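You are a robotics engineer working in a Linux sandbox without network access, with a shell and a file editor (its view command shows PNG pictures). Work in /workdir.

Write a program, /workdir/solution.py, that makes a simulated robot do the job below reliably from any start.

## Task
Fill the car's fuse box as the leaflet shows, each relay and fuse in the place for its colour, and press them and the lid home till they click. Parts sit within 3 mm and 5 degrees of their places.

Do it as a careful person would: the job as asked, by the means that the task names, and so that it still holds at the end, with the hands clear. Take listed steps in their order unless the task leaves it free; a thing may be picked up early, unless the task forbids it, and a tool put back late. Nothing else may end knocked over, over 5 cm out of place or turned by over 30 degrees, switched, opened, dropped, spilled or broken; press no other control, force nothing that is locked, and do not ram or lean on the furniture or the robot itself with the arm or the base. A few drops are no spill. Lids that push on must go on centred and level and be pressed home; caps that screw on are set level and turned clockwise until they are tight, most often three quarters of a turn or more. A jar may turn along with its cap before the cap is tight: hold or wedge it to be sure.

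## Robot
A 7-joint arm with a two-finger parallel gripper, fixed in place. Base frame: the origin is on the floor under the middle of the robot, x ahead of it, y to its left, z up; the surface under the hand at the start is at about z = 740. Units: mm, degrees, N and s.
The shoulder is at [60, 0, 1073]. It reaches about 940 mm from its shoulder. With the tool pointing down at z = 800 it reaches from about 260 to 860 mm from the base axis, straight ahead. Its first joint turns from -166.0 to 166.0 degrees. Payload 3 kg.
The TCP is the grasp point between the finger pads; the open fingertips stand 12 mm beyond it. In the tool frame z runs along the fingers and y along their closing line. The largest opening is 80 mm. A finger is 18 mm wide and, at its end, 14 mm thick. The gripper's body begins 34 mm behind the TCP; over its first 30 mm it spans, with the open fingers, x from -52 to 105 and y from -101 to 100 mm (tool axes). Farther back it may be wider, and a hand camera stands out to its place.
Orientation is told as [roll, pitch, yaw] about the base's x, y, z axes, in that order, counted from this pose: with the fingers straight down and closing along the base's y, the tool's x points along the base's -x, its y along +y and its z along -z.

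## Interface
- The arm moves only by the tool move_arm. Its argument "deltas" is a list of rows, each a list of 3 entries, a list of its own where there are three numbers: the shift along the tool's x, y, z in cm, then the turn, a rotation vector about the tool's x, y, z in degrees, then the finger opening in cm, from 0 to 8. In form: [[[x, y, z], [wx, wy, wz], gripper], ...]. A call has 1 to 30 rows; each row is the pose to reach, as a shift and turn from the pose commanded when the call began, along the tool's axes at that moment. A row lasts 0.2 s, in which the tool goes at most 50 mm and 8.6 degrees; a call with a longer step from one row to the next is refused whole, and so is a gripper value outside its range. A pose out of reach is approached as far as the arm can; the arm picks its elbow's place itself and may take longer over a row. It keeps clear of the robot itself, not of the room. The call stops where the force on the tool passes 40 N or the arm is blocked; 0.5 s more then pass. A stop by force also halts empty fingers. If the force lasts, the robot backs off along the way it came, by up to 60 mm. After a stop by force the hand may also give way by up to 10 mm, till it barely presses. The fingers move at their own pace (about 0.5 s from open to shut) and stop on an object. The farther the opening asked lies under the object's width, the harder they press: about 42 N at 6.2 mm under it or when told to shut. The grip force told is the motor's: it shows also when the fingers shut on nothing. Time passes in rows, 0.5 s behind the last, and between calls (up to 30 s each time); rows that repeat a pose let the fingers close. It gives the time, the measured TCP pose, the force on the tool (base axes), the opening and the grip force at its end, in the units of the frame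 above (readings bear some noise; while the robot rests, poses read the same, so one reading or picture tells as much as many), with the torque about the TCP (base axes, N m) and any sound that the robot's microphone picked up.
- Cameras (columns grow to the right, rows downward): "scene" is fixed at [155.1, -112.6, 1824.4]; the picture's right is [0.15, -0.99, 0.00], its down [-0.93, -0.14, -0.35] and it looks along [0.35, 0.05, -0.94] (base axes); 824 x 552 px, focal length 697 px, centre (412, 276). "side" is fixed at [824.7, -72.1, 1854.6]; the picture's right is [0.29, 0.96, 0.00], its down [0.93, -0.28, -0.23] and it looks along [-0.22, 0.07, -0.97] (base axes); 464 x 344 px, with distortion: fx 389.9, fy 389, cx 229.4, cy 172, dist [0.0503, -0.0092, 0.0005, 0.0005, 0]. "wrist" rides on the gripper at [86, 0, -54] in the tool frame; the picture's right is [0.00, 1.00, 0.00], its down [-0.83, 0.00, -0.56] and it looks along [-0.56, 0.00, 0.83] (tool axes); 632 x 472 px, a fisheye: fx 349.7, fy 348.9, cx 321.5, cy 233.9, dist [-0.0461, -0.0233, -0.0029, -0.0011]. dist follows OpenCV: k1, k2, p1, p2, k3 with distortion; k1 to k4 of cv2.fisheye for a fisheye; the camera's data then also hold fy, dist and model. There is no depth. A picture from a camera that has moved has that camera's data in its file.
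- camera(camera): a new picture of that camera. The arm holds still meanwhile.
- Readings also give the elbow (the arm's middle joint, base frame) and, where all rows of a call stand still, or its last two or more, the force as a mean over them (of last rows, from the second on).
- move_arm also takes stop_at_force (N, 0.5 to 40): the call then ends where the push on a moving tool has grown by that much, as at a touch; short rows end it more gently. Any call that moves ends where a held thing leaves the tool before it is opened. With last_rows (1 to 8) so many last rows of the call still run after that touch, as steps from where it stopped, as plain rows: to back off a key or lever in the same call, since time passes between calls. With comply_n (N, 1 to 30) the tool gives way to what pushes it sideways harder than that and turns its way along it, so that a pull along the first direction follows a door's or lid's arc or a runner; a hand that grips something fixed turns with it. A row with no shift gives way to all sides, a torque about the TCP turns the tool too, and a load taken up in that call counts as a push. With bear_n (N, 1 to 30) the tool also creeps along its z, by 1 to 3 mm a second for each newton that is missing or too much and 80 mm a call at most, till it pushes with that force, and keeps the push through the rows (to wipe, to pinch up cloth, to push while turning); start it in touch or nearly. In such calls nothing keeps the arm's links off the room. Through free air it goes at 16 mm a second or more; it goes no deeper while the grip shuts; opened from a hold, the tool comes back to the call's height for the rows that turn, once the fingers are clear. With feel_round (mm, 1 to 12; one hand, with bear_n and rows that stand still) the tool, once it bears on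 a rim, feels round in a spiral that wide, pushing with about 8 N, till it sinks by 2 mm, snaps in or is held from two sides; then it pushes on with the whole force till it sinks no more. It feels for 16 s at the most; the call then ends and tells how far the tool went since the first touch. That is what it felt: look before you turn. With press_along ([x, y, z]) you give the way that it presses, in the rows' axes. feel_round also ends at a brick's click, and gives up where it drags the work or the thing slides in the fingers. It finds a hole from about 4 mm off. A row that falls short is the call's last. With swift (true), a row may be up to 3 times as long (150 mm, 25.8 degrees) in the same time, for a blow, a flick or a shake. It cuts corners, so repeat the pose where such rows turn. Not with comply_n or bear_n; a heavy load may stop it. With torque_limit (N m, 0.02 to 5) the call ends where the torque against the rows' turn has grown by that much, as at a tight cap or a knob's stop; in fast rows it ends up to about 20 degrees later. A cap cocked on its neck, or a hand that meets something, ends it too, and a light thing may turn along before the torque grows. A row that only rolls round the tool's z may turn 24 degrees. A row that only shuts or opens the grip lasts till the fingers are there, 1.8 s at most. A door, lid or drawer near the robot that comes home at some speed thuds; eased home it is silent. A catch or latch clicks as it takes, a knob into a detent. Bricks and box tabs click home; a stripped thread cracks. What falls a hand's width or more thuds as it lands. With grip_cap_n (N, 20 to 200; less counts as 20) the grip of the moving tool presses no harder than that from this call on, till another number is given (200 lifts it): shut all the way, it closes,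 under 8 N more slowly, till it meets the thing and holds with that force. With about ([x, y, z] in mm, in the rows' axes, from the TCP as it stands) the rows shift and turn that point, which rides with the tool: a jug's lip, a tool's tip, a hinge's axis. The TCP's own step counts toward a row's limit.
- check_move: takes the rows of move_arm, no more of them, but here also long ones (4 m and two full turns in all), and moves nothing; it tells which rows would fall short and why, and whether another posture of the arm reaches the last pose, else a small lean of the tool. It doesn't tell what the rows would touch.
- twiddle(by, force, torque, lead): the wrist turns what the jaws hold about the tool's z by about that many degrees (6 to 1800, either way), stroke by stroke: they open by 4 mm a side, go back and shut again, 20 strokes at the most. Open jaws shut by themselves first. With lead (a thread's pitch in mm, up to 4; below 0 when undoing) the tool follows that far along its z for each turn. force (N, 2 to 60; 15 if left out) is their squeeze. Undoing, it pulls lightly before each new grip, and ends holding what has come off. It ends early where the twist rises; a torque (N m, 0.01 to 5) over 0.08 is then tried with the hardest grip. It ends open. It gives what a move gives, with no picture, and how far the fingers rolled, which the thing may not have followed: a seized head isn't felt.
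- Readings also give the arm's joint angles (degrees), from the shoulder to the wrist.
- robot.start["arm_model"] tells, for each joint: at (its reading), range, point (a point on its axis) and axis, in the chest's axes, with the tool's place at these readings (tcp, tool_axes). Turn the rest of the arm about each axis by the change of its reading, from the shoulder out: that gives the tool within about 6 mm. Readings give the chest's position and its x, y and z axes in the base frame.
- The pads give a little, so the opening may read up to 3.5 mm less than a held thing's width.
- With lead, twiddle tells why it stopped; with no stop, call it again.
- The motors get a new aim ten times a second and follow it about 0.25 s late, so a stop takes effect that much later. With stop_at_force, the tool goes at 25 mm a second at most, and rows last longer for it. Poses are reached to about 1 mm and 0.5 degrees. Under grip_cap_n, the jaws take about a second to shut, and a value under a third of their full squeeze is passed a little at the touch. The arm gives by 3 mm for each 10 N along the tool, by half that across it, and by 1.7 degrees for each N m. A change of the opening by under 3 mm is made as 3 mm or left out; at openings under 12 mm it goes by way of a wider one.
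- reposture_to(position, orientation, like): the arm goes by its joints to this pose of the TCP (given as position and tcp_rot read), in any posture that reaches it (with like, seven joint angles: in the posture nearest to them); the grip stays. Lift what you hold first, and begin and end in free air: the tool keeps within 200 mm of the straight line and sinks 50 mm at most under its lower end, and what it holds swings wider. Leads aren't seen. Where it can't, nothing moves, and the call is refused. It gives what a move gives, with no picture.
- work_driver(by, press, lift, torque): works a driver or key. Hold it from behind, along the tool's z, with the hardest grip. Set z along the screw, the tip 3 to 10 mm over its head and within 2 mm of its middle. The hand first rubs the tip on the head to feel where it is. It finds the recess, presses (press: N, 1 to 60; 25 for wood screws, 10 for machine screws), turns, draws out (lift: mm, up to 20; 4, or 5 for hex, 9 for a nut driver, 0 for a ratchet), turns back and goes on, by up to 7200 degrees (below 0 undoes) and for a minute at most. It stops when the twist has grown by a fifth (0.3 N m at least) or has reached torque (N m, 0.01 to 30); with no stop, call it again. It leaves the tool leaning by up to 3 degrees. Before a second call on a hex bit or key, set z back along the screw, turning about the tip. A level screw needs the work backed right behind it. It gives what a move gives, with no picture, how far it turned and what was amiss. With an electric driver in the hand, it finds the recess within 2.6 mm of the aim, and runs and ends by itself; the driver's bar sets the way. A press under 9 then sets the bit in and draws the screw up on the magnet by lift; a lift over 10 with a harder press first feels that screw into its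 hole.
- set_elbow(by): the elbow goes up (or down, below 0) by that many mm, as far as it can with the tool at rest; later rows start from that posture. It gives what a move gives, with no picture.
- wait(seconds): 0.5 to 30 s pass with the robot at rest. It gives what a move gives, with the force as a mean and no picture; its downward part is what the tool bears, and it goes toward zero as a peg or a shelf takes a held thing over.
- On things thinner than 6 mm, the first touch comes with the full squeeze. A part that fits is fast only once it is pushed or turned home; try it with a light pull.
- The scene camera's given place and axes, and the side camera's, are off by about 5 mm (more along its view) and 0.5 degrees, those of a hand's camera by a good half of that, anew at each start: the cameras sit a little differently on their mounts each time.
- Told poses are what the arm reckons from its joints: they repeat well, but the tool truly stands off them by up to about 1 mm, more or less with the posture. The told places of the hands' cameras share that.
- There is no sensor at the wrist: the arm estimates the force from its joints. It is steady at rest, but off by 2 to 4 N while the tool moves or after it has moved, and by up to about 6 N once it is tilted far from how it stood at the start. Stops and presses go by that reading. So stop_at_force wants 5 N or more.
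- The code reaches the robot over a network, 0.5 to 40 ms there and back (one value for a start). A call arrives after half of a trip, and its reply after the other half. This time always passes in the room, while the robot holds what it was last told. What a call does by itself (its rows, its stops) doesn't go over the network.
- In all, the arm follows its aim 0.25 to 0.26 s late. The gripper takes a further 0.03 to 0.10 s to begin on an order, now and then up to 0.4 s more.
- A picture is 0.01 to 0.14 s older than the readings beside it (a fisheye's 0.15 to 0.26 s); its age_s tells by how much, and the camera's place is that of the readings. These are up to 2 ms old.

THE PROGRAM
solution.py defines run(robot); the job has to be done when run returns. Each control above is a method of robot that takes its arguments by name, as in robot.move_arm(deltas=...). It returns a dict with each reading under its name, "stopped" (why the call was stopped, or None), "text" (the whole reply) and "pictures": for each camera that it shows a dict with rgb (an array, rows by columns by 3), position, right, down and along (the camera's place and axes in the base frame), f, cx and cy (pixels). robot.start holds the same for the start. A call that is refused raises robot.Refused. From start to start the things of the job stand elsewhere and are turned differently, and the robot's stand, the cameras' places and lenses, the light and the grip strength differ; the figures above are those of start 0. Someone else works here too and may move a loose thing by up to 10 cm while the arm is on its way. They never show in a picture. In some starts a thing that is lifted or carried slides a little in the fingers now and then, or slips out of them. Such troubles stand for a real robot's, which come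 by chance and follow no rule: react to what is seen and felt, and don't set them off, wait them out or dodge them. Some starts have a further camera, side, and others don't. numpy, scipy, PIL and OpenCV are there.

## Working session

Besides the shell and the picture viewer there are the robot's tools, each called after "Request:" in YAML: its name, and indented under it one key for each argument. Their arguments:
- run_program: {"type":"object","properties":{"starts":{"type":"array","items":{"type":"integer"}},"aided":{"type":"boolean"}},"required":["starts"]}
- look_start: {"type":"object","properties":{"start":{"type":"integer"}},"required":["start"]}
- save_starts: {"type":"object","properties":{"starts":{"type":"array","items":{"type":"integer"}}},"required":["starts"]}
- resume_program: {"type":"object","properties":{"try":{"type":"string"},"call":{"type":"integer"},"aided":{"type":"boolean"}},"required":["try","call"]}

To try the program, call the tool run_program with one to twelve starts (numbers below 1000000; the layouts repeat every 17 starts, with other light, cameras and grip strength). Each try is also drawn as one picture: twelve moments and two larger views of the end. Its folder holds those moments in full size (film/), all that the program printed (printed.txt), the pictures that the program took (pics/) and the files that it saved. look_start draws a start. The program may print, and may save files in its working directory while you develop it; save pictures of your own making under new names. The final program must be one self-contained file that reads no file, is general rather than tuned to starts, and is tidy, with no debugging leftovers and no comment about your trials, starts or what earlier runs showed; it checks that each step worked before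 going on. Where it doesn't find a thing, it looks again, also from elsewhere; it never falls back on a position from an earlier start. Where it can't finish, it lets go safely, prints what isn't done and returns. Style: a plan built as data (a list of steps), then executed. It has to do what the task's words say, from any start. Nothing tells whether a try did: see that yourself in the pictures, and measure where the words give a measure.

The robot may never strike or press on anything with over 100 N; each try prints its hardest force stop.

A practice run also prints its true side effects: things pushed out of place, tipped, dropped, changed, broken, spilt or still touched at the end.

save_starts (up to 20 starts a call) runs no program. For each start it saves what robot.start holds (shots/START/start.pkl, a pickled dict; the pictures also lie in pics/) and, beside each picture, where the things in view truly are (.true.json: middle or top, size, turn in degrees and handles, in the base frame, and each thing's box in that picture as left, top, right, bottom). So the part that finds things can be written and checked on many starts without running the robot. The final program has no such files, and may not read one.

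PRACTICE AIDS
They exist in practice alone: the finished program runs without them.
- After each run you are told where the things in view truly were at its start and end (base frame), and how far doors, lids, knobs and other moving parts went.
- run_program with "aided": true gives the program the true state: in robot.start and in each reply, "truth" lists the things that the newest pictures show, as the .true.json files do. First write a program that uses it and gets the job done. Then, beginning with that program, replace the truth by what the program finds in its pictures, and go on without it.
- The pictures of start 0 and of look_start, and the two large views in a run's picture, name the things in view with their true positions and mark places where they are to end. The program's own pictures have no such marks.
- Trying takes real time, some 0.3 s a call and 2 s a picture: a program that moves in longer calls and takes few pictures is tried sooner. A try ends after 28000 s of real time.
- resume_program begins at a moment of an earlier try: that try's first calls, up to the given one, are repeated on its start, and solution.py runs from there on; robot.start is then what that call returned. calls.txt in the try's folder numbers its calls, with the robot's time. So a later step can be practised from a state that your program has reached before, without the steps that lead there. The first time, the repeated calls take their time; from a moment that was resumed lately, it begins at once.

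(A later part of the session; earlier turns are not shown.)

```bash
cd /workdir; cat dev/mnt.py dev/mnt_make.py; ls data/mnt | wc -l; cat src/55_survey.py; cat src/30_camera.py; cat dev/build.py; cat dev/lib.py
```

```text
import sys,glob,os; sys.path.insert(0,'/workdir/dev')
from d import *
def vload(run,n):
    D=pickle.load(open(f'/workdir/runs/{run}/view{n:03d}.pkl','rb')); p=dict(D['pic']); p['rgb']=cv2.imdecode(p['rgb'],1)
    return View(p,Pose(*D['hand']),D['opening']),D
def mstr(m): return np.round(np.append(m.p,turn_between(np.eye(3),m.R)),2)
def last_mount(run):
    f=sorted(glob.glob(f'/workdir/runs/{run}/view*.pkl'))[-1]
    return Pose(*pickle.load(open(f,'rb'))['mount'])
def first_views(run):
    out=[]
    for n in range(30):
        v,D=vload(run,n)
        if np.any(D['mount'][0]!=0): break
        out.append(v)
    return out
if __name__=='__main__':
    run='053_start123456'
    print('first',mstr(Pose(*vload(run,20)[1]['mount'])),'last',mstr(last_mount(run)))
    M=[]
    for r in sorted(glob.glob('/workdir/runs/0[2-5]*')):
        r=os.path.basename(r)
        if len(glob.glob(f'/workdir/runs/{r}/view*.pkl'))>20:
            try: M.append((r,mstr(last_mount(r))))
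            except Exception as e: pass
    A=np.array([m for _,m in M]); print(len(A),'std',A.std(0),'mean',A.mean(0),'max',np.abs(A).max(0))
    for r,m in sorted(M,key=lambda x:-(np.linalg.norm(x[1][:3])+5*np.linalg.norm(x[1][3:])))[:6]: print(r,m)
    V=first_views(run); print(len(V))
    save('a.png',grid([cv2.resize(v.rgb,None,fx=.5,fy=.5) for v in V],4))
from mnt import *
from multiprocessing import Pool
cv2.setNumThreads(1)
RUNS=[os.path.basename(r) for p in ('034*','035*','051*','053*') for r in sorted(glob.glob('/workdir/runs/'+p)) if len(glob.glob(r+'/view*.pkl'))>60]
def case(i):
    run=RUNS[i%len(RUNS)]; rng=np.random.default_rng(i)
    true=last_mount(run); V=first_views(run)
    k=(1.0,1.6,2.2)[i%3]
    err=true if (i<len(RUNS) and '123456' in run) else nudged(NO,k*rng.normal(size=6)*[2,2,3.2,.25,.25,.25])
    for v in V: v.told=v.told@true@err.inverse(); v.camera=v.told
    T={k:Pose(*p) for k,p in vload(run,len(V)+ (0 if '123456' not in run else 70))[1]['things'].items()}
    return run,V,err,T
def make(i):
    run,V,err,T=case(i)
    if len(V)!=11 or not T: return None
    sc=Scene(None,[]); t=time.time()
    found=sc.find_things(V[:3],SHOULDER+580*level(azimuth(V[1].hand.p)))
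    pickle.dump({k:(th.pose.p,th.pose.R) for k,th in found.items()},open(f'/workdir/data/mnt/{i}.pkl','wb'))
    return i,run,len(found),[round(float(norm(th.pose.p-T[k].p))) for k,th in found.items()],mstr(err)
if __name__=='__main__':
    print(len(RUNS))
    with Pool(os.cpu_count()) as p: R=[r for r in p.map(make,range(4*len(RUNS)),1) if r]
    print(len(R))
    for r in R:
        if r[2]<3 or max(r[3])>22: print(r)
116
# ---------------------------------------------------------------- finding things on the table

class Grid:
    """Square cells over a part of the table."""

    def __init__(self, middle, radius, cell):
        self.cell = cell
        steps = np.arange(-radius, radius + cell / 2, cell)
        self.origin = np.array(middle[:2]) - radius
        self.places = np.dstack(np.meshgrid(steps + middle[0], steps + middle[1]))

    def at(self, z):
        return np.dstack([self.places, np.full(self.places.shape[:2], z)])

    def cells(self, points):
        return (points[..., :2] - self.origin) / self.cell

    def picture(self, view, z):
        """The picture laid out on the level z, and how much weight each of its cells deserves."""
        points = self.at(z)
        pixels, offset = view.project(points), view.camera.p - points
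        return sample(view.smooth, pixels), sample(view.clear, pixels) * np.float32(offset[..., 2] / norm(offset) ** 3)

    def footprint(self, thing, margin):
        local = thing.pose.inverse().apply(self.at(thing.pose.p[2]))[..., :2]
        return np.any([np.all((local > low[:2] - margin) & (local < high[:2] + margin), axis=-1)
                       for low, high in thing.shape.blocks], axis=0)


def peaks(scores, count, spacing):
    """Rows and columns of the highest local maxima."""
    rows, columns = np.nonzero((scores == ndimage.maximum_filter(scores, spacing)) & (scores > 0))
    order = np.argsort(-scores[rows, columns])[:count]
    return list(zip(rows[order], columns[order]))


def edge_field(grid, views, z, faint=0.08):
    """Edge directions on the level z as complex numbers of twice their angle."""
    total, weights = 0, 1e-9
    for view in views:
        rgb, weight = grid.picture(view, z)
        weight = cv2.erode(weight, np.ones((3, 3)))
        gx, gy = (cv2.Sobel(np.log(rgb + 25), -1, dx, 1 - dx, scale=1 / 8) for dx in (1, 0))
        xx, yy, xy = dot(gx, gx), dot(gy, gy), dot(gx, gy)
        total, weights = total + weight * (yy - xx - 2j * xy) / (xx + yy + faint ** 2), weights + weight
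    return np.complex64(total / (weights + 0.15 * np.max(weights)))


def colour_map(grid, views, z, wood, colours):
    """For each colour, how much each cell looks like it on the level z, over all the pictures."""
    totals, weights = {colour: 0 for colour in colours}, 1e-12
    for view in views:
        rgb, weight = grid.picture(view, z)
        tone, weight = tones(rgb, wood, 41), np.sqrt(weight)
        totals = {colour: total + weight * likeness(tone, colour) for colour, total in totals.items()}
        weights = weights + weight
    return {colour: total / weights for colour, total in totals.items()}


def search_shape(shape, views, middle, radius, others=(), wood=None, around=None):
    """The pose of a large thing whose middle is within radius of this place, and the quality of the fit."""
    top = LID_HEIGHT if shape is LID else shape.points[:, 2].max()
    outline = (shape.points[:, 2] > top - 0.5) & (shape.tangents[:, 2] == 0)
    points, tangents = shape.points[outline], shape.tangents[outline]
    grid = Grid(middle, radius + 140, 3.5)
    field = ndimage.gaussian_filter(edge_field(grid, views, TABLE + top + 6 * (shape is LID)), 0.7)
    size = [fft.next_fast_len(n) for n in field.shape]
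    spectrum = fft.fft2(field, size)
    best, best_yaw = np.zeros(field.shape), np.zeros(field.shape)
    for yaw in np.arange(0, 180 if shape in (LID, FUSE_STAND) else 360, 3.0):
        columns, rows = np.rint(points @ turn("z", yaw)[:2].T / grid.cell).astype(int).T
        template = np.zeros(size, np.complex64)
        np.add.at(template, (rows, columns), np.exp(2j * np.radians(heading(tangents) + yaw)))
        scores = fft.ifft2(spectrum * np.conj(fft.fft2(template))).real[:field.shape[0], :field.shape[1]]
        best_yaw[scores > best] = yaw
        best = np.maximum(best, scores)
    best[norm(grid.places - middle[:2]) > radius] = 0
    if shape is LID:
        best *= ndimage.uniform_filter(colour_map(grid, views, TABLE + top + 15, wood, ["black"])["black"], 3)
        best[around.inside(grid.at(TABLE)) < 10] = 0
    for thing in others:
        if shape is not LID or thing.shape is not RELAY_STAND:
            best[grid.footprint(thing, 20)] = 0
    found, freedom = [], ANYHOW if shape is LID else ON_TABLE
    for cell in peaks(best, 4, 5):
        for flip, lift in product((0, 180) if shape is BOX else (0,), (0, 8) if shape is LID else (0,)):
            guess = flat_pose(*grid.places[cell], best_yaw[cell] + flip, TABLE + lift)
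            found.append(fit_shape(shape, guess, views, freedom, (8, 5, 3, 2, 1.5), others))
    return max(found, key=lambda fit: fit[1], default=(None, 0.0))


def search_leaning_lid(last, views, things, relief):
    """The pose of a lid that has fallen near this pose and may lean on anything, and the quality of the fit."""
    views = sorted((view for view in views if view.shows(last.p)), key=lambda view: norm(view.camera.p - last.p))[:7]
    if len(views) < 2:
        return None, 0.0
    grid, levels = Grid(last.p, 240, 2.5), TABLE + np.arange(10, 150, 2.5)
    edges = np.array([edge_field(grid, views, z, faint=0.05) for z in levels])
    rim = (LID.points[:, 2] == LID_HEIGHT) & (np.abs(LID.points[:, :2]).max(axis=1) > 35)
    ridge = LID.points[:, 2] == HANDLE[1][2]
    chosen = np.concatenate([np.flatnonzero(rim)[::4], np.flatnonzero(ridge)])

    def score(poses):
        points, tangents = poses.apply(LID.points[chosen]), LID.tangents[chosen] @ np.swapaxes(poses.R, 1, 2)
        cells = np.dstack([(points[..., 2] - levels[0]) / grid.cell, grid.cells(points)[..., ::-1]])
        found = volume[tuple(np.clip(np.rint(cells), 0, np.subtract(volume.shape, 1)).astype(int).T)].T
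        return np.sum(found * (tangents[..., 0] - 1j * tangents[..., 1]) ** 2, axis=1).real

    def scatter(*sizes):
        return RANDOM.normal(size=(50000, 3)) * [1, 1, 0] * RANDOM.choice(sizes, (50000, 1))

    R = spin(scatter(3, 10, 20)) @ turn("z", RANDOM.normal(last.yaw, 12, 50000))
    poses = Pose(last.p + scatter(10, 35) - 30 * R[:, :, 2], R)
    shell = poses.apply(LID.points[::9])
    poses = poses.shifted(-relief.gap(shell, cv2.erode(relief.tight, np.ones((9, 9))))[:, None] * UP)
    for blur, count in ((2, 300), (1, 60)):
        volume = ndimage.gaussian_filter(edges, blur)
        poses = climb(score, poses[np.argsort(-score(poses))[:count]], 9, 2.2 * blur, 0.7)
    distinct = [k for k in range(60) if np.all(norm(poses.p[:k] - poses.p[k]) > 6)]
    return max((fit_shape(LID, poses[k], views, ANYHOW, (4, 3, 2, 1.5), things) for k in distinct[:5]),
               key=lambda fit: fit[1])


def wood_colour(views, middle):
    """The colour of the table top, which fills most of the surroundings of this place."""
    grid = Grid(middle, 330, 20)
    pictures = [grid.picture(view, TABLE) for view in views]
    return np.median(np.vstack([rgb[weight > 0] for rgb, weight in pictures]), axis=0)


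class Surroundings:
    """The table's outline and the height of whatever stands on it besides the things of the job."""

    def __init__(self, views, wood, things):
        self.grid = grid = Grid(things[0].pose.p, 800, 4.0)
        bare, blue, seen = (np.zeros(grid.places.shape[:2]) for _ in range(3))
        for view in views:
            rgb, weight = grid.picture(view, TABLE)
            chroma, brightness = tones(rgb, wood, 201)
            shade = (chroma[..., 0] - chroma[..., 1]) / 2
            tint = chroma[..., 0] + 0.6 * chroma[..., 1]
            weight = np.sqrt(weight)
            bare += weight * (np.abs(tint) < 0.065) * (shade > -0.075) * (shade < 0.16) * (brightness > -0.8)
            blue += weight * (shade < -0.27)
            seen += weight
        free = ndimage.binary_opening(bare > 0.3 * seen, iterations=2)
        for thing in things:
            free |= grid.footprint(thing, 30 if thing.shape is LID else 14)
        labels, _ = ndimage.label(free)
        free = labels == np.bincount(labels[free]).argmax()
        (x, y), sides, yaw = cv2.minAreaRect(np.float32(grid.places[free]))
        quarter = np.argmax([dot(level(yaw + 90 * k + 90), [x, y, 0] - SHOULDER) - sides[1 - k % 2] / 2
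                             for k in range(4)])
        self.table, self.half = flat_pose(x, y, yaw + 90 * quarter), np.roll(sides, quarter) / 2
        self.outward = level(self.table.yaw + np.array([0, 90, 180]))
        before = self.table.inverse().apply(grid.at(TABLE))[..., 1] < 40 - self.half[1]
        self.taken = ndimage.binary_opening(~free & ~before, ndimage.generate_binary_structure(2, 2), iterations=6)
        self.taken = ndimage.binary_dilation(self.taken, iterations=5, mask=~free & ~before)
        inward = ndimage.distance_transform_edt(self.taken) * grid.cell
        in_front = [grid.cells(grid.at(TABLE) - k * grid.cell * self.outward[1]) for k in range(18)]
        depth = np.cumprod(sample(np.float32(self.taken), np.array(in_front)), axis=0).sum(axis=0) * grid.cell
        cloth = ndimage.binary_opening(blue > 0.5 * seen, iterations=7)
        near_cloth = ndimage.distance_transform_edt(~cloth) * grid.cell < 90
        self.heights = np.float32(self.taken * np.where(near_cloth, np.minimum(120, 18 + 1.3 * inward),
                                                        np.minimum(290, 20 + 4 * np.maximum(inward, depth))))

    def height(self, points):
        return TABLE + sample(self.heights, self.grid.cells(points))

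    def inside(self, points):
        """How far these points are within the table's edge."""
        return np.min(self.half - np.abs(self.table.inverse().apply(points)[..., :2]), axis=-1)

    def wall_gaps(self, points):
        """How far each set of points is from the walls, which may stand at any edge but the robot's."""
        return self.half[[0, 1, 0]] - np.max((points - self.table.p) @ self.outward.T, axis=-2)

    def off_walls(self, points):
        return self.wall_gaps(points).min(axis=-1)


def colour_spots(colours, views, middle, radius, wood, things, around):
    """For each colour the places where a part of it may be, the likeliest first."""
    grid = Grid(middle, radius, 3.0)
    floor = ground(grid.at(TABLE), things)
    allowed = (around.height(grid.at(TABLE)) < TABLE + 35) & (around.inside(grid.at(TABLE)) > 12)
    dark = np.any([grid.footprint(thing, 0) for thing in things if thing.shape in (BOX, LID)], axis=0)
    found = {colour: [] for colour in colours}
    for z in TABLE + np.array([11, 34, 57, 79]):
        resting = allowed & (z > floor) & (z < floor + 28)
        for colour, likely in colour_map(grid, views, z, wood, colours).items():
            contrast = (ndimage.uniform_filter(likely, 5) - 0.9 * ndimage.uniform_filter(likely, 19)) * resting
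            if colour == "black":
                contrast[dark] *= 0.3
            found[colour] += [(contrast[cell], np.append(grid.places[cell], z)) for cell in peaks(contrast, 16, 7)]
    slots = [(0.15, slot) for thing in things if thing.shape is RELAY_STAND
             for slot in thing.pose.apply(thing.shape.holes + RELAY.tip * UP) if norm((slot - middle)[:2]) < radius]
    spots = {colour: [] for colour in colours}
    for colour, chosen in spots.items():
        for contrast, spot in sorted(found[colour] + slots * (colour in ("white", "black")), key=lambda s: -s[0]):
            if contrast > 0.06 and all(norm(spot - other) > 17 for other in chosen):
                chosen.append(spot)
    return spots


def find_parts(wanted, known, views, middle, radius, wood, things, around, barren):
    """Give the wanted parts the poses of the best fits in the pictures that no known part accounts for."""
    spots = colour_spots({part.colour for part in wanted}, views, middle, radius, wood, things, around)
    sites, chosen = [], {}
    for rank, colour in product(range(22), spots):
        settled = [chosen[part] for part in wanted if part in chosen and chosen[part].score > SURE]
        if rank >= len(spots[colour]) or all(part in chosen and chosen[part] in settled
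                                             for part in wanted if part.colour == colour):
            continue
        spot = spots[colour][rank]
        if any(norm(spot - part.pose.p) < 15 for part in known + settled):
            continue
        for kind in {part.kind for part in wanted if part.colour == colour}:
            fit = Part(kind, colour, *PartSearch(kind, colour, spot, views, wood, things).best())
            fit.score *= np.interp(around.height(spot[None])[0] - TABLE, [0, 20], [1, 0.8])
            fit.score *= 0.85 ** sum(name == fit.name and norm(spot - place) < 20 for name, place in barren)
            if fit.score > DOUBTFUL and all(norm(fit.pose.p - part.pose.p) > 12 for part in known):
                site = next((site for site in sites if norm(site[0].pose.p - fit.pose.p) < 16), None)
                sites.append([fit]) if site is None else site.append(fit)
        table = [[max(site, key=lambda fit: fit.score * (fit.name == part.name)) for site in sites] for part in wanted]
        scores = np.array([[fit.score * (fit.name == part.name) for fit in row] for part, row in zip(wanted, table)])
        chosen = {wanted[i]: table[i][j] for i, j in zip(*optimize.linear_sum_assignment(-scores)) if scores[i, j]}
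    for part, fit in chosen.items():
        part.pose, part.score, part.lost = fit.pose, fit.score, False
# ---------------------------------------------------------------- pictures

CAMERA_ON_HAND = np.array([86.0, 0.0, -54.0])


def hand_blocks(opening):
    """The fingers and the gripper's body as blocks in the tool frame."""
    fingers = [block((width, thickness, length), y=side * (opening / 2 + inset + thickness / 2), z=z)
               for side in (-1, 1)
               for width, thickness, length, inset, z in ((18, 14, 17, 0, -5), (20, 20, 13, 0, -18),
                                                          (21, 25, 16, 1.5, -34))]
    return fingers + [block((64, 202, 70), z=-104)]


class View:
    """A picture with its camera model."""

    def __init__(self, picture, hand=None, opening=80.0):
        self.rgb = np.ascontiguousarray(picture["rgb"])
        self.told = Pose(np.array(picture["position"], float),
                         np.array([picture["right"], picture["down"], picture["along"]], float).T)
        self.camera = self.told
        self.focal = np.array([picture["f"], picture.get("fy", picture["f"])])
        self.centre = np.array([picture["cx"], picture["cy"]])
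        self.fisheye = picture["dist"] if picture.get("model") == "fisheye" else None
        self.hand = hand
        self.opening = opening
        self.smooth = cv2.GaussianBlur(self.rgb.astype(np.float32), (0, 0), 0.7)
        self.clear = self._clear_pixels()

    def _clear_pixels(self):
        """Pixels that show the room rather than the hand or the rim of the lens."""
        height, width = self.rgb.shape[:2]
        clear = np.ones((height // 4, width // 4), np.uint8)
        if self.hand is not None:
            rays = self.ray(np.dstack(np.meshgrid(np.arange(width // 4), np.arange(height // 4))) * 4 + 1.5)
            clear[rays @ self.camera.R[:, 2] < 0.56] = 0
            eye = self.hand.inverse().apply(self.camera.p)
            for low, high in hand_blocks(self.opening):
                clear[np.isfinite(entry(eye, rays @ self.hand.R, low - 3, high + 3))] = 0
        clear[[0, -1]] = clear[:, [0, -1]] = 0
        return cv2.resize(clear, (width, height), interpolation=cv2.INTER_NEAREST)

    def project(self, points, camera=None):
        camera = camera or self.camera
        q = (points - camera.p) @ camera.R
        radius = np.hypot(q[..., 0], q[..., 1]) + 1e-9
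        if self.fisheye is None:
            scale = 1 / np.maximum(q[..., 2], 1e-3)
        else:
            angle = np.minimum(np.arctan2(radius, q[..., 2]), 1.35)
            k, square = self.fisheye, angle * angle
            scale = angle * (1 + square * (k[0] + square * (k[1] + square * (k[2] + square * k[3])))) / radius
        return q[..., :2] * scale[..., None] * self.focal + self.centre

    def ray(self, pixels):
        """Unit directions in the base frame that these pixels look along."""
        q = (np.asarray(pixels, float) - self.centre) / self.focal
        radius = norm(q) + 1e-9
        if self.fisheye is None:
            angle = np.arctan(radius)
        else:
            angles = np.linspace(0, 1.35, 400)
            angle = np.interp(radius, angles * np.polyval(np.append(self.fisheye[::-1], 1), angles ** 2), angles)
        across = q * (np.sin(angle) / radius)[..., None]
        return np.concatenate([across, np.cos(angle)[..., None]], axis=-1) @ self.camera.R.T

    def shows(self, point):
        return sample(self.clear, self.project(point[None]))[0] > 0


def sample(image, pixels):
    """Values of an image at fractional pixels of any shape; zero outside it."""
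    flat = pixels.reshape(-1, 2).astype(np.float32)
    width = min(len(flat), 4096)
    padded = np.resize(flat, (-(-len(flat) // width), width, 2))
    values = cv2.remap(image, padded, None, cv2.INTER_LINEAR)
    return values.reshape((-1,) + image.shape[2:])[:len(flat)].reshape(pixels.shape[:-1] + image.shape[2:])
import glob,sys,os,ast,re
os.chdir('/workdir')
parts=[open(f).read().strip('\n') for f in sorted(glob.glob('src/*.py'))]
txt=parts[0]+'\n\n'+'\n\n\n'.join(parts[1:])+'\n'
LOG='''
def log(*items):
    print(*[round(float(x), 2) if isinstance(x, (float, np.floating)) else x for x in items], file=LOG, flush=True)
LOG = open("log.txt", "a")
np.set_printoptions(precision=2, suppress=True, linewidth=200, legacy="1.25")
'''
open('dev/sol.py','w').write(txt+LOG)
drop=set()
for node in ast.walk(ast.parse(txt)):
    if isinstance(node,ast.Expr) and isinstance(node.value,ast.Call) and getattr(node.value.func,'id','')=='log':
        drop|=set(range(node.lineno,node.end_lineno+1))
final=''.join(l for k,l in enumerate(txt.splitlines(True),1) if k not in drop and not l.rstrip().endswith('# dev'))
compile(final,'final','exec'); open('dev/final.py','w').write(final)
if sys.argv[1:]==['final']: open('solution.py','w').write(final)
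if sys.argv[1:]==['dev']: open('solution.py','w').write('import sys; sys.path.insert(0,"/workdir/dev")\nfrom hooks import run\n')
import numpy as np, cv2, pickle, os, sys, time, json
from scipy.spatial.transform import Rotation as Rot
np.set_printoptions(precision=2,suppress=True,linewidth=170)
R0=np.diag([-1.,1,-1])
def rot_of(rpy): return Rot.from_euler('xyz',rpy,degrees=True).as_matrix()@R0
def Rz(a): return Rot.from_euler('z',a,degrees=True).as_matrix()
def Ry(a): return Rot.from_euler('y',a,degrees=True).as_matrix()
def Rx(a): return Rot.from_euler('x',a,degrees=True).as_matrix()
def tilt(a,yaw=0): return Rz(yaw)@Ry(a)@R0
def project(c,P):
    P=np.asarray(P,float); M=np.array([c['right'],c['down'],c['along']]); q=(P-np.array(c['position']))@M.T
    m=c.get('model'); fy=c.get('fy',c['f'])
    if m=='fisheye':
        r=np.hypot(q[...,0],q[...,1])+1e-9; th=np.arctan2(r,q[...,2]); k=c['dist']; t2=th*th
        d=th*(1+t2*(k[0]+t2*(k[1]+t2*(k[2]+t2*k[3])))); x=q[...,0]/r*d; y=q[...,1]/r*d
    else:
        x=q[...,0]/q[...,2]; y=q[...,1]/q[...,2]
        if m:
            k=c['dist']; r2=x*x+y*y; s=1+r2*(k[0]+r2*(k[1]+r2*k[4])); x,y=x*s+2*k[2]*x*y+k[3]*(r2+2*x*x),y*s+k[2]*(r2+2*y*y)+2*k[3]*x*y
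    return np.stack([c['f']*x+c['cx'],fy*y+c['cy']],-1)
def ortho(c,o,u,v,w,h,res):
    a=(np.arange(int(w/res))+.5)*res-w/2; b=(np.arange(int(h/res))+.5)*res-h/2
    P=np.array(o,float)+a[None,:,None]*np.array(u,float)+b[:,None,None]*np.array(v,float)
    uv=project(c,P).astype(np.float32)
    return cv2.remap(c['rgb'],uv[...,0],uv[...,1],cv2.INTER_CUBIC)
def loadpic(path):
    c=json.load(open(path.replace('.png','.json'))); c['rgb']=cv2.imread(path)[...,::-1].copy(); return c
def save(p,im,gamma=1):
    if gamma!=1: im=(255*(im/255.)**gamma).astype(np.uint8)
    cv2.imwrite(p,np.ascontiguousarray(im[...,::-1]) if im.ndim==3 else im)
class A:
    def __init__(s,r):
        s.r=r; s.p=np.array(r.start['position']); s.R=rot_of(r.start['tcp_rot']); s.g=r.start['grip_width']/10 if r.start['grasp_force']<5 else 0; s.g=min(8,s.g); s.n=0; s.o=r.start; s.verbose=True
    def go(s,p=None,R=None,g=None,step=40,rstep=8,hold=0,tag='',**kw):
        p=s.p if p is None else np.array(p,float); R=s.R if R is None else R; g=s.g if g is None else g
        d=s.R.T@(p-s.p); w=Rot.from_matrix(s.R.T@R).as_rotvec(degrees=True)
        n=int(max(1,np.ceil(np.linalg.norm(d)/step),np.ceil(np.linalg.norm(w)/rstep)))
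        if n+hold>30:
            s.go(s.p+(p-s.p)/2,s.R@Rot.from_rotvec(w/2,degrees=True).as_matrix(),g,step,rstep,**kw)
            if s.o['stopped']: return s.o
            return s.go(p,R,g,step,rstep,hold,tag,**kw)
        rows=[[list(d*(i/n)/10),list(w*i/n),g] for i in range(1,n+1)]; rows+=[rows[-1]]*hold
        o=s.r.move_arm(deltas=rows,**kw); s.p=p; s.R=R; s.g=g; s.o=o
        if o['stopped']: s.p=np.array(o['position']); s.R=rot_of(o['tcp_rot'])
        if s.verbose or tag or (o['stopped'] and 'stop_at_force' not in kw): s.show(tag)
        return o
    def show(s,tag=''):
        o=s.o
        ex=[l for l in o['text'].split('\n') if not l.startswith(('t:','position','tcp_rot','wrist_','grip_w','grasp_f','joint','elbow','chest','stops so','mean f'))]; ex=[l[:75] for l in ex]
        print(tag,'t',o['t'],o['position'],o['tcp_rot'],'F',o['wrist_force'],'T',o['wrist_torque'],'w',o['grip_width'],o['grasp_force'],ex or '')
    def cam(s,name='wrist',tag=None):
        o=s.r.camera(camera=name); o['arm']=s.o
        pickle.dump(o,open(f'c{tag or s.n}.pkl','wb')); s.n+=1; s.c=o
        return o
    def truth(s,name,near=None,o=None):
        T=[t for t in (o or s.o).get('truth',[]) if name in t['name']]
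        if not T: return None
        t=min(T,key=lambda t:np.linalg.norm(np.array(t['centre'])-(s.p if near is None else near)))
        return t
    def pt(s,name,tag=''):
        t=s.truth(name)
        print('   ',tag,t and (t['name'],t['centre'],'yaw',t['yaw'],'tilt',t['tilt'],t['foot_top_z']))
        return t
def brief(a,tag,nm):
    o=a.o; t=a.truth(nm)
    print(tag,o['position'],o['tcp_rot'],'F',o['wrist_force'],'w',o['grip_width'],o.get('heard',''),'|',t and (t['centre'],t['yaw'],t['tilt'],t['foot_top_z']),('STOP '+o['stopped'][:40]) if o['stopped'] else '')
def sync(a,o):
    a.o=o; a.p=np.array(o['position']); a.R=rot_of(o['tcp_rot'])
def rows(a,pts,**kw):
    r=[[list(a.R.T@(np.array(p)-a.p)/10),[0,0,0],a.g] for p in pts]
    o=a.r.move_arm(deltas=r,**kw); a.o=o; a.p=np.array(pts[-1],float)
    if o['stopped']: sync(a,o)
    return o
def servo(a,p,tol=.3):
    p=np.array(p,float); a.go(p,step=5)
    for i in range(4):
        e=p-np.array(a.o['position'])
        if np.abs(e[:2]).max()<tol: break
        a.go(a.p+e*.8)
```

```bash
cd /workdir; cat src/45_things.py; cat src/10_geometry.py; nproc; free -g
```

```text
# ---------------------------------------------------------------- the things of the job

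BOX_TOP = TABLE + 50
RELAY_POCKETS = [(34.0 * k, 32.0) for k in np.arange(5) - 2]
FUSE_POCKETS = [(21.0 * k, -24.0) for k in np.arange(8) - 3.5]
RELAY_SLOTS = [(50.0 * k, -75.0) for k in range(-2, 3)]
FUSE_SLOTS = list(product((-60.0, -20.0, 20.0, 60.0), (-30.0, 30.0)))

BOX = Shape([block((185, 110, 20), z=30), block((197, 122, 13), z=17), block((250, 165, 17)),
             block((241, 28, 4), z=17)],
            [block((21.6, 29.6, 0), x, y, 50) for x, y in RELAY_POCKETS]
            + [block((10.5, 30.5, 0), x, y, 50) for x, y in FUSE_POCKETS], step=5,
            holes=[(x, y, 34) for x, y in RELAY_POCKETS] + [(x, y, 32.3) for x, y in FUSE_POCKETS])
FUSE_STAND = Shape([block((170, 120, 15), z=8), block((180, 130, 8))], step=5,
                   holes=[(x, y, 10.3) for x, y in FUSE_SLOTS])
RELAY_STAND = Shape([block((236, 44, 13), y=-75, z=8), block((245, 210, 8))],
                    [block((10.8, 22.4, 0), x, y, 21) for x, y in RELAY_SLOTS], step=5,
                    holes=[(x, y, 10) for x, y in RELAY_SLOTS])
LID_HEIGHT, LID_SEAT = 47.5, 31.0
HANDLE = block((59.5, 13.7, 17), z=LID_HEIGHT)
LID = Shape([HANDLE, block((191, 117, LID_HEIGHT))], opaque=[HANDLE])
FIXTURES = [("box", BOX, 0.3), ("fuse stand", FUSE_STAND, 0.35), ("relay stand", RELAY_STAND, 0.27)]


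class Item:
    """Anything with a shape and a pose."""

    def hides(self, points, eye):
        back = self.pose.inverse()
        points, hidden = back.apply(points), False
        for low, high in self.shape.opaque:
            hidden |= entry(points, back.apply(eye) - points, low + 0.7, high - 0.7) < 1
        return hidden


@dataclass(eq=False)
class Thing(Item):
    name: str
    shape: Shape
    pose: Pose

    @property
    def blocks(self):
        return self.shape.blocks


class Kind:
    """A fuse or a relay. Its frame lies in the body's middle: x across, y along, z toward the head."""

    def __init__(self, name, body, pins, pin_size, seat):
        self.name = name
        self.half = np.array(body) / 2
        self.tip = self.half[2] + pin_size[2]
        self.seat = seat + self.tip
        self.outline = 7 * self.half.sum()
        pin_blocks = [block(pin_size, x, y, -self.tip) for x, y in pins]
        self.look = self.half - [0.35, 0.18, 0.18]
        self.shape = Shape([(-self.look, self.look)] + pin_blocks, step=2.2, opaque=[(-self.look, self.look)])
        self.body = Shape([(-self.half, self.half)])
        self.prongs = np.min([low for low, _ in pin_blocks], 0), np.max([high for _, high in pin_blocks], 0)
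        self.corners = np.vstack([corners(-self.half, self.half), corners(*self.prongs)])
        self.pins = [((x, y + side * pin_size[1] / 2, -self.half[2] - pin_size[2] * share), 2, pin_size[2] / 3)
                     for x, y in pins for side in (-1, 1) for share in (0.25, 0.5, 0.75)]
        self.pins += [((x, y, -self.tip), 1, pin_size[1]) for x, y in pins]


FUSE = Kind("fuse", (8.9, 29, 21.7), [(0, -8.2), (0, 8.2)], (0.4, 8.2, 12.7), seat=772.3)
RELAY = Kind("relay", (20, 28, 26), list(product((-3.8, 3.8), (-7.9, 7.9))), (0.4, 5, 11), seat=774)


@dataclass(eq=False)
class Part(Item):
    kind: Kind
    colour: str
    pose: Pose = None
    score: float = 0.0
    drags: int = 0
    misses: int = 0
    slips: int = 0
    lost: bool = False

    @property
    def name(self):
        return f"{self.colour} {self.kind.name}"

    @property
    def shape(self):
        return self.kind.shape

    @property
    def blocks(self):
        return [(-self.kind.half, self.kind.half), self.kind.prongs]


# Each colour as a stretch in the plane of log(red / green) and log(blue / green), both taken
# relative to the table's wood, with the range of its log brightness.
COLOURS = {
    "blue": ((-0.27, 0.57), (-0.8, 0.9), 0.13, (-1.3, 1.0)),
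    "green": ((-0.42, -0.03), (-1.05, -0.5), 0.16, (-1.8, 1.0)),
    "yellow": ((0.03, -0.55), (0.1, -1.7), 0.13, (-1.5, 1.0)),
    "orange": ((0.4, -0.4), (0.58, -1.5), 0.11, (-1.0, 1.0)),
    "red": ((0.6, 0.1), (1.4, -0.05), 0.18, (-1.5, 1.0)),
    "white": ((-0.1, 0.24), (-0.02, 0.16), 0.07, (0.0, 1.0)),
    "black": ((-0.12, 0.26), (0.1, -0.02), 0.1, (-3.0, -0.55)),
}


def tones(rgb, wood, span):
    """Chroma and log brightness of a picture, relative to the table's wood within span pixels."""
    logs = np.log(rgb / wood + 0.03).astype(np.float32)
    chroma, brightness = logs[..., [0, 2]] - logs[..., 1:2], logs.mean(axis=-1)
    wooden = np.exp(2 * np.minimum(brightness, 0.3) - 0.5 * dot(chroma, chroma) / 0.12 ** 2)
    light = cv2.blur(wooden * brightness, (span, span)) / (cv2.blur(wooden, (span, span)) + 0.01)
    return chroma, brightness - light


def likeness(tone, colour):
    """From 0 to 1: how much these tones look like the colour."""
    (chroma, brightness), (start, end, width, (darkest, brightest)) = tone, COLOURS[colour]
    stretch, offset = np.subtract(end, start, dtype=np.float32), chroma - np.float32(start)
    rest = offset - np.clip(offset @ stretch / (stretch @ stretch), 0, 1)[..., None] * stretch
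    excess = np.maximum(0, np.maximum(darkest - brightness, brightness - brightest))
    return np.exp(-0.5 * (dot(rest, rest) / width ** 2 + (excess / 0.15) ** 2))
# ---------------------------------------------------------------- geometry

TABLE = 740.0
SHOULDER = np.array([60.0, 0.0, 1073.0])
UP = np.array([0.0, 0.0, 1.0])
FINGERS_DOWN = np.diag([-1.0, 1.0, -1.0])


def turn(axis, degrees):
    """Rotation matrix (or a stack of them) about a base axis: 'x', 'y' or 'z'."""
    angle = np.radians(degrees)
    i, j, k = {"x": (1, 2, 0), "y": (2, 0, 1), "z": (0, 1, 2)}[axis]
    matrix = np.zeros(np.shape(angle) + (3, 3))
    matrix[..., i, i] = matrix[..., j, j] = np.cos(angle)
    matrix[..., j, i] = np.sin(angle)
    matrix[..., i, j] = -np.sin(angle)
    matrix[..., k, k] = 1.0
    return matrix


def spin(vector):
    """Rotation matrix of a rotation vector in degrees."""
    return Rotation.from_rotvec(vector, degrees=True).as_matrix()


def turn_between(first, second):
    """Rotation vector in degrees from one orientation to another, in the axes of the first."""
    return Rotation.from_matrix(np.swapaxes(first, -1, -2) @ second).as_rotvec(degrees=True)


def norm(vector):
    return np.linalg.norm(vector, axis=-1)


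def unit(vector):
    return vector / np.maximum(norm(vector), 1e-9)[..., None]


def dot(a, b):
    return np.sum(a * b, axis=-1)


def heading(vector):
    return np.degrees(np.arctan2(vector[..., 1], vector[..., 0]))


def level(degrees):
    """The level unit vector with this heading."""
    return turn("z", degrees)[..., 0]


def wrap(degrees, middle=0.0):
    return (degrees - middle + 180.0) % 360.0 - 180.0 + middle


def azimuth(point):
    return heading(point - SHOULDER)


def reach(point):
    return norm((point - SHOULDER)[..., :2])


@dataclass(frozen=True)
class Pose:
    """A place and an orientation; both may be stacks."""
    p: np.ndarray
    R: np.ndarray

    def __matmul__(self, other):
        return Pose(self.p + (self.R @ other.p[..., None])[..., 0], self.R @ other.R)

    def __getitem__(self, index):
        return Pose(self.p[index], self.R[index])

    def inverse(self):
        back = np.swapaxes(self.R, -1, -2)
        return Pose(-(back @ self.p[..., None])[..., 0], back)

    def apply(self, points):
        points = np.asarray(points, float)
        return points @ np.swapaxes(self.R, -1, -2) + (self.p if self.p.ndim == 1 else self.p[..., None, :])

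    def shifted(self, shift):
        return Pose(self.p + shift, self.R)

    def backed(self, distance):
        return Pose(self.p - distance * self.R[..., 2], self.R)

    def rocked(self, pivot, vector):
        """This pose turned about a point by a rotation vector in degrees, or by a stack of them."""
        R = spin(vector)
        return Pose(pivot + R @ (self.p - pivot), R @ self.R)

    @property
    def yaw(self):
        return heading(self.R[..., 0])


def stack(poses):
    return Pose(np.array([pose.p for pose in poses]), np.array([pose.R for pose in poses]))


def flat_pose(x, y, yaw, z=TABLE):
    return Pose(np.array([x, y, z], float), turn("z", yaw))


def hand_turn(yaw, pitch=0.0, roll=0.0):
    """Tool orientation; a positive pitch lifts the camera's side of the hand."""
    return turn("z", yaw) @ turn("x", roll) @ turn("y", pitch) @ FINGERS_DOWN


def hand_angles(R):
    """Yaw, pitch and roll that hand_turn makes this orientation of."""
    yaw, roll, pitch = Rotation.from_matrix(R @ FINGERS_DOWN).as_euler("ZXY", degrees=True).T
    return yaw, pitch, roll


def corners(low, high):
    return np.array(list(product(*zip(low, high))), float)


def entry(origins, rays, low, high):
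    """How far along each ray it enters an upright block; infinite where it misses."""
    inverse = 1 / np.where(np.abs(rays) < 1e-9, 1e-9, rays)
    first, second = (low - origins) * inverse, (high - origins) * inverse
    near, far = np.minimum(first, second).max(axis=-1), np.maximum(first, second).min(axis=-1)
    return np.where((near < far) & (far > 0), near, np.inf)


def block(size, x=0.0, y=0.0, z=0.0):
    """Low and high corner of a block whose underside has its middle at x, y, z."""
    half = np.array([size[0] / 2, size[1] / 2, 0.0])
    return np.array([x, y, z]) - half, np.array([x, y, z + size[2]]) + half
2
               total        used        free      shared  buff/cache   available
Mem:               3           0           3           0           0           3
Swap:              0           0           0
```

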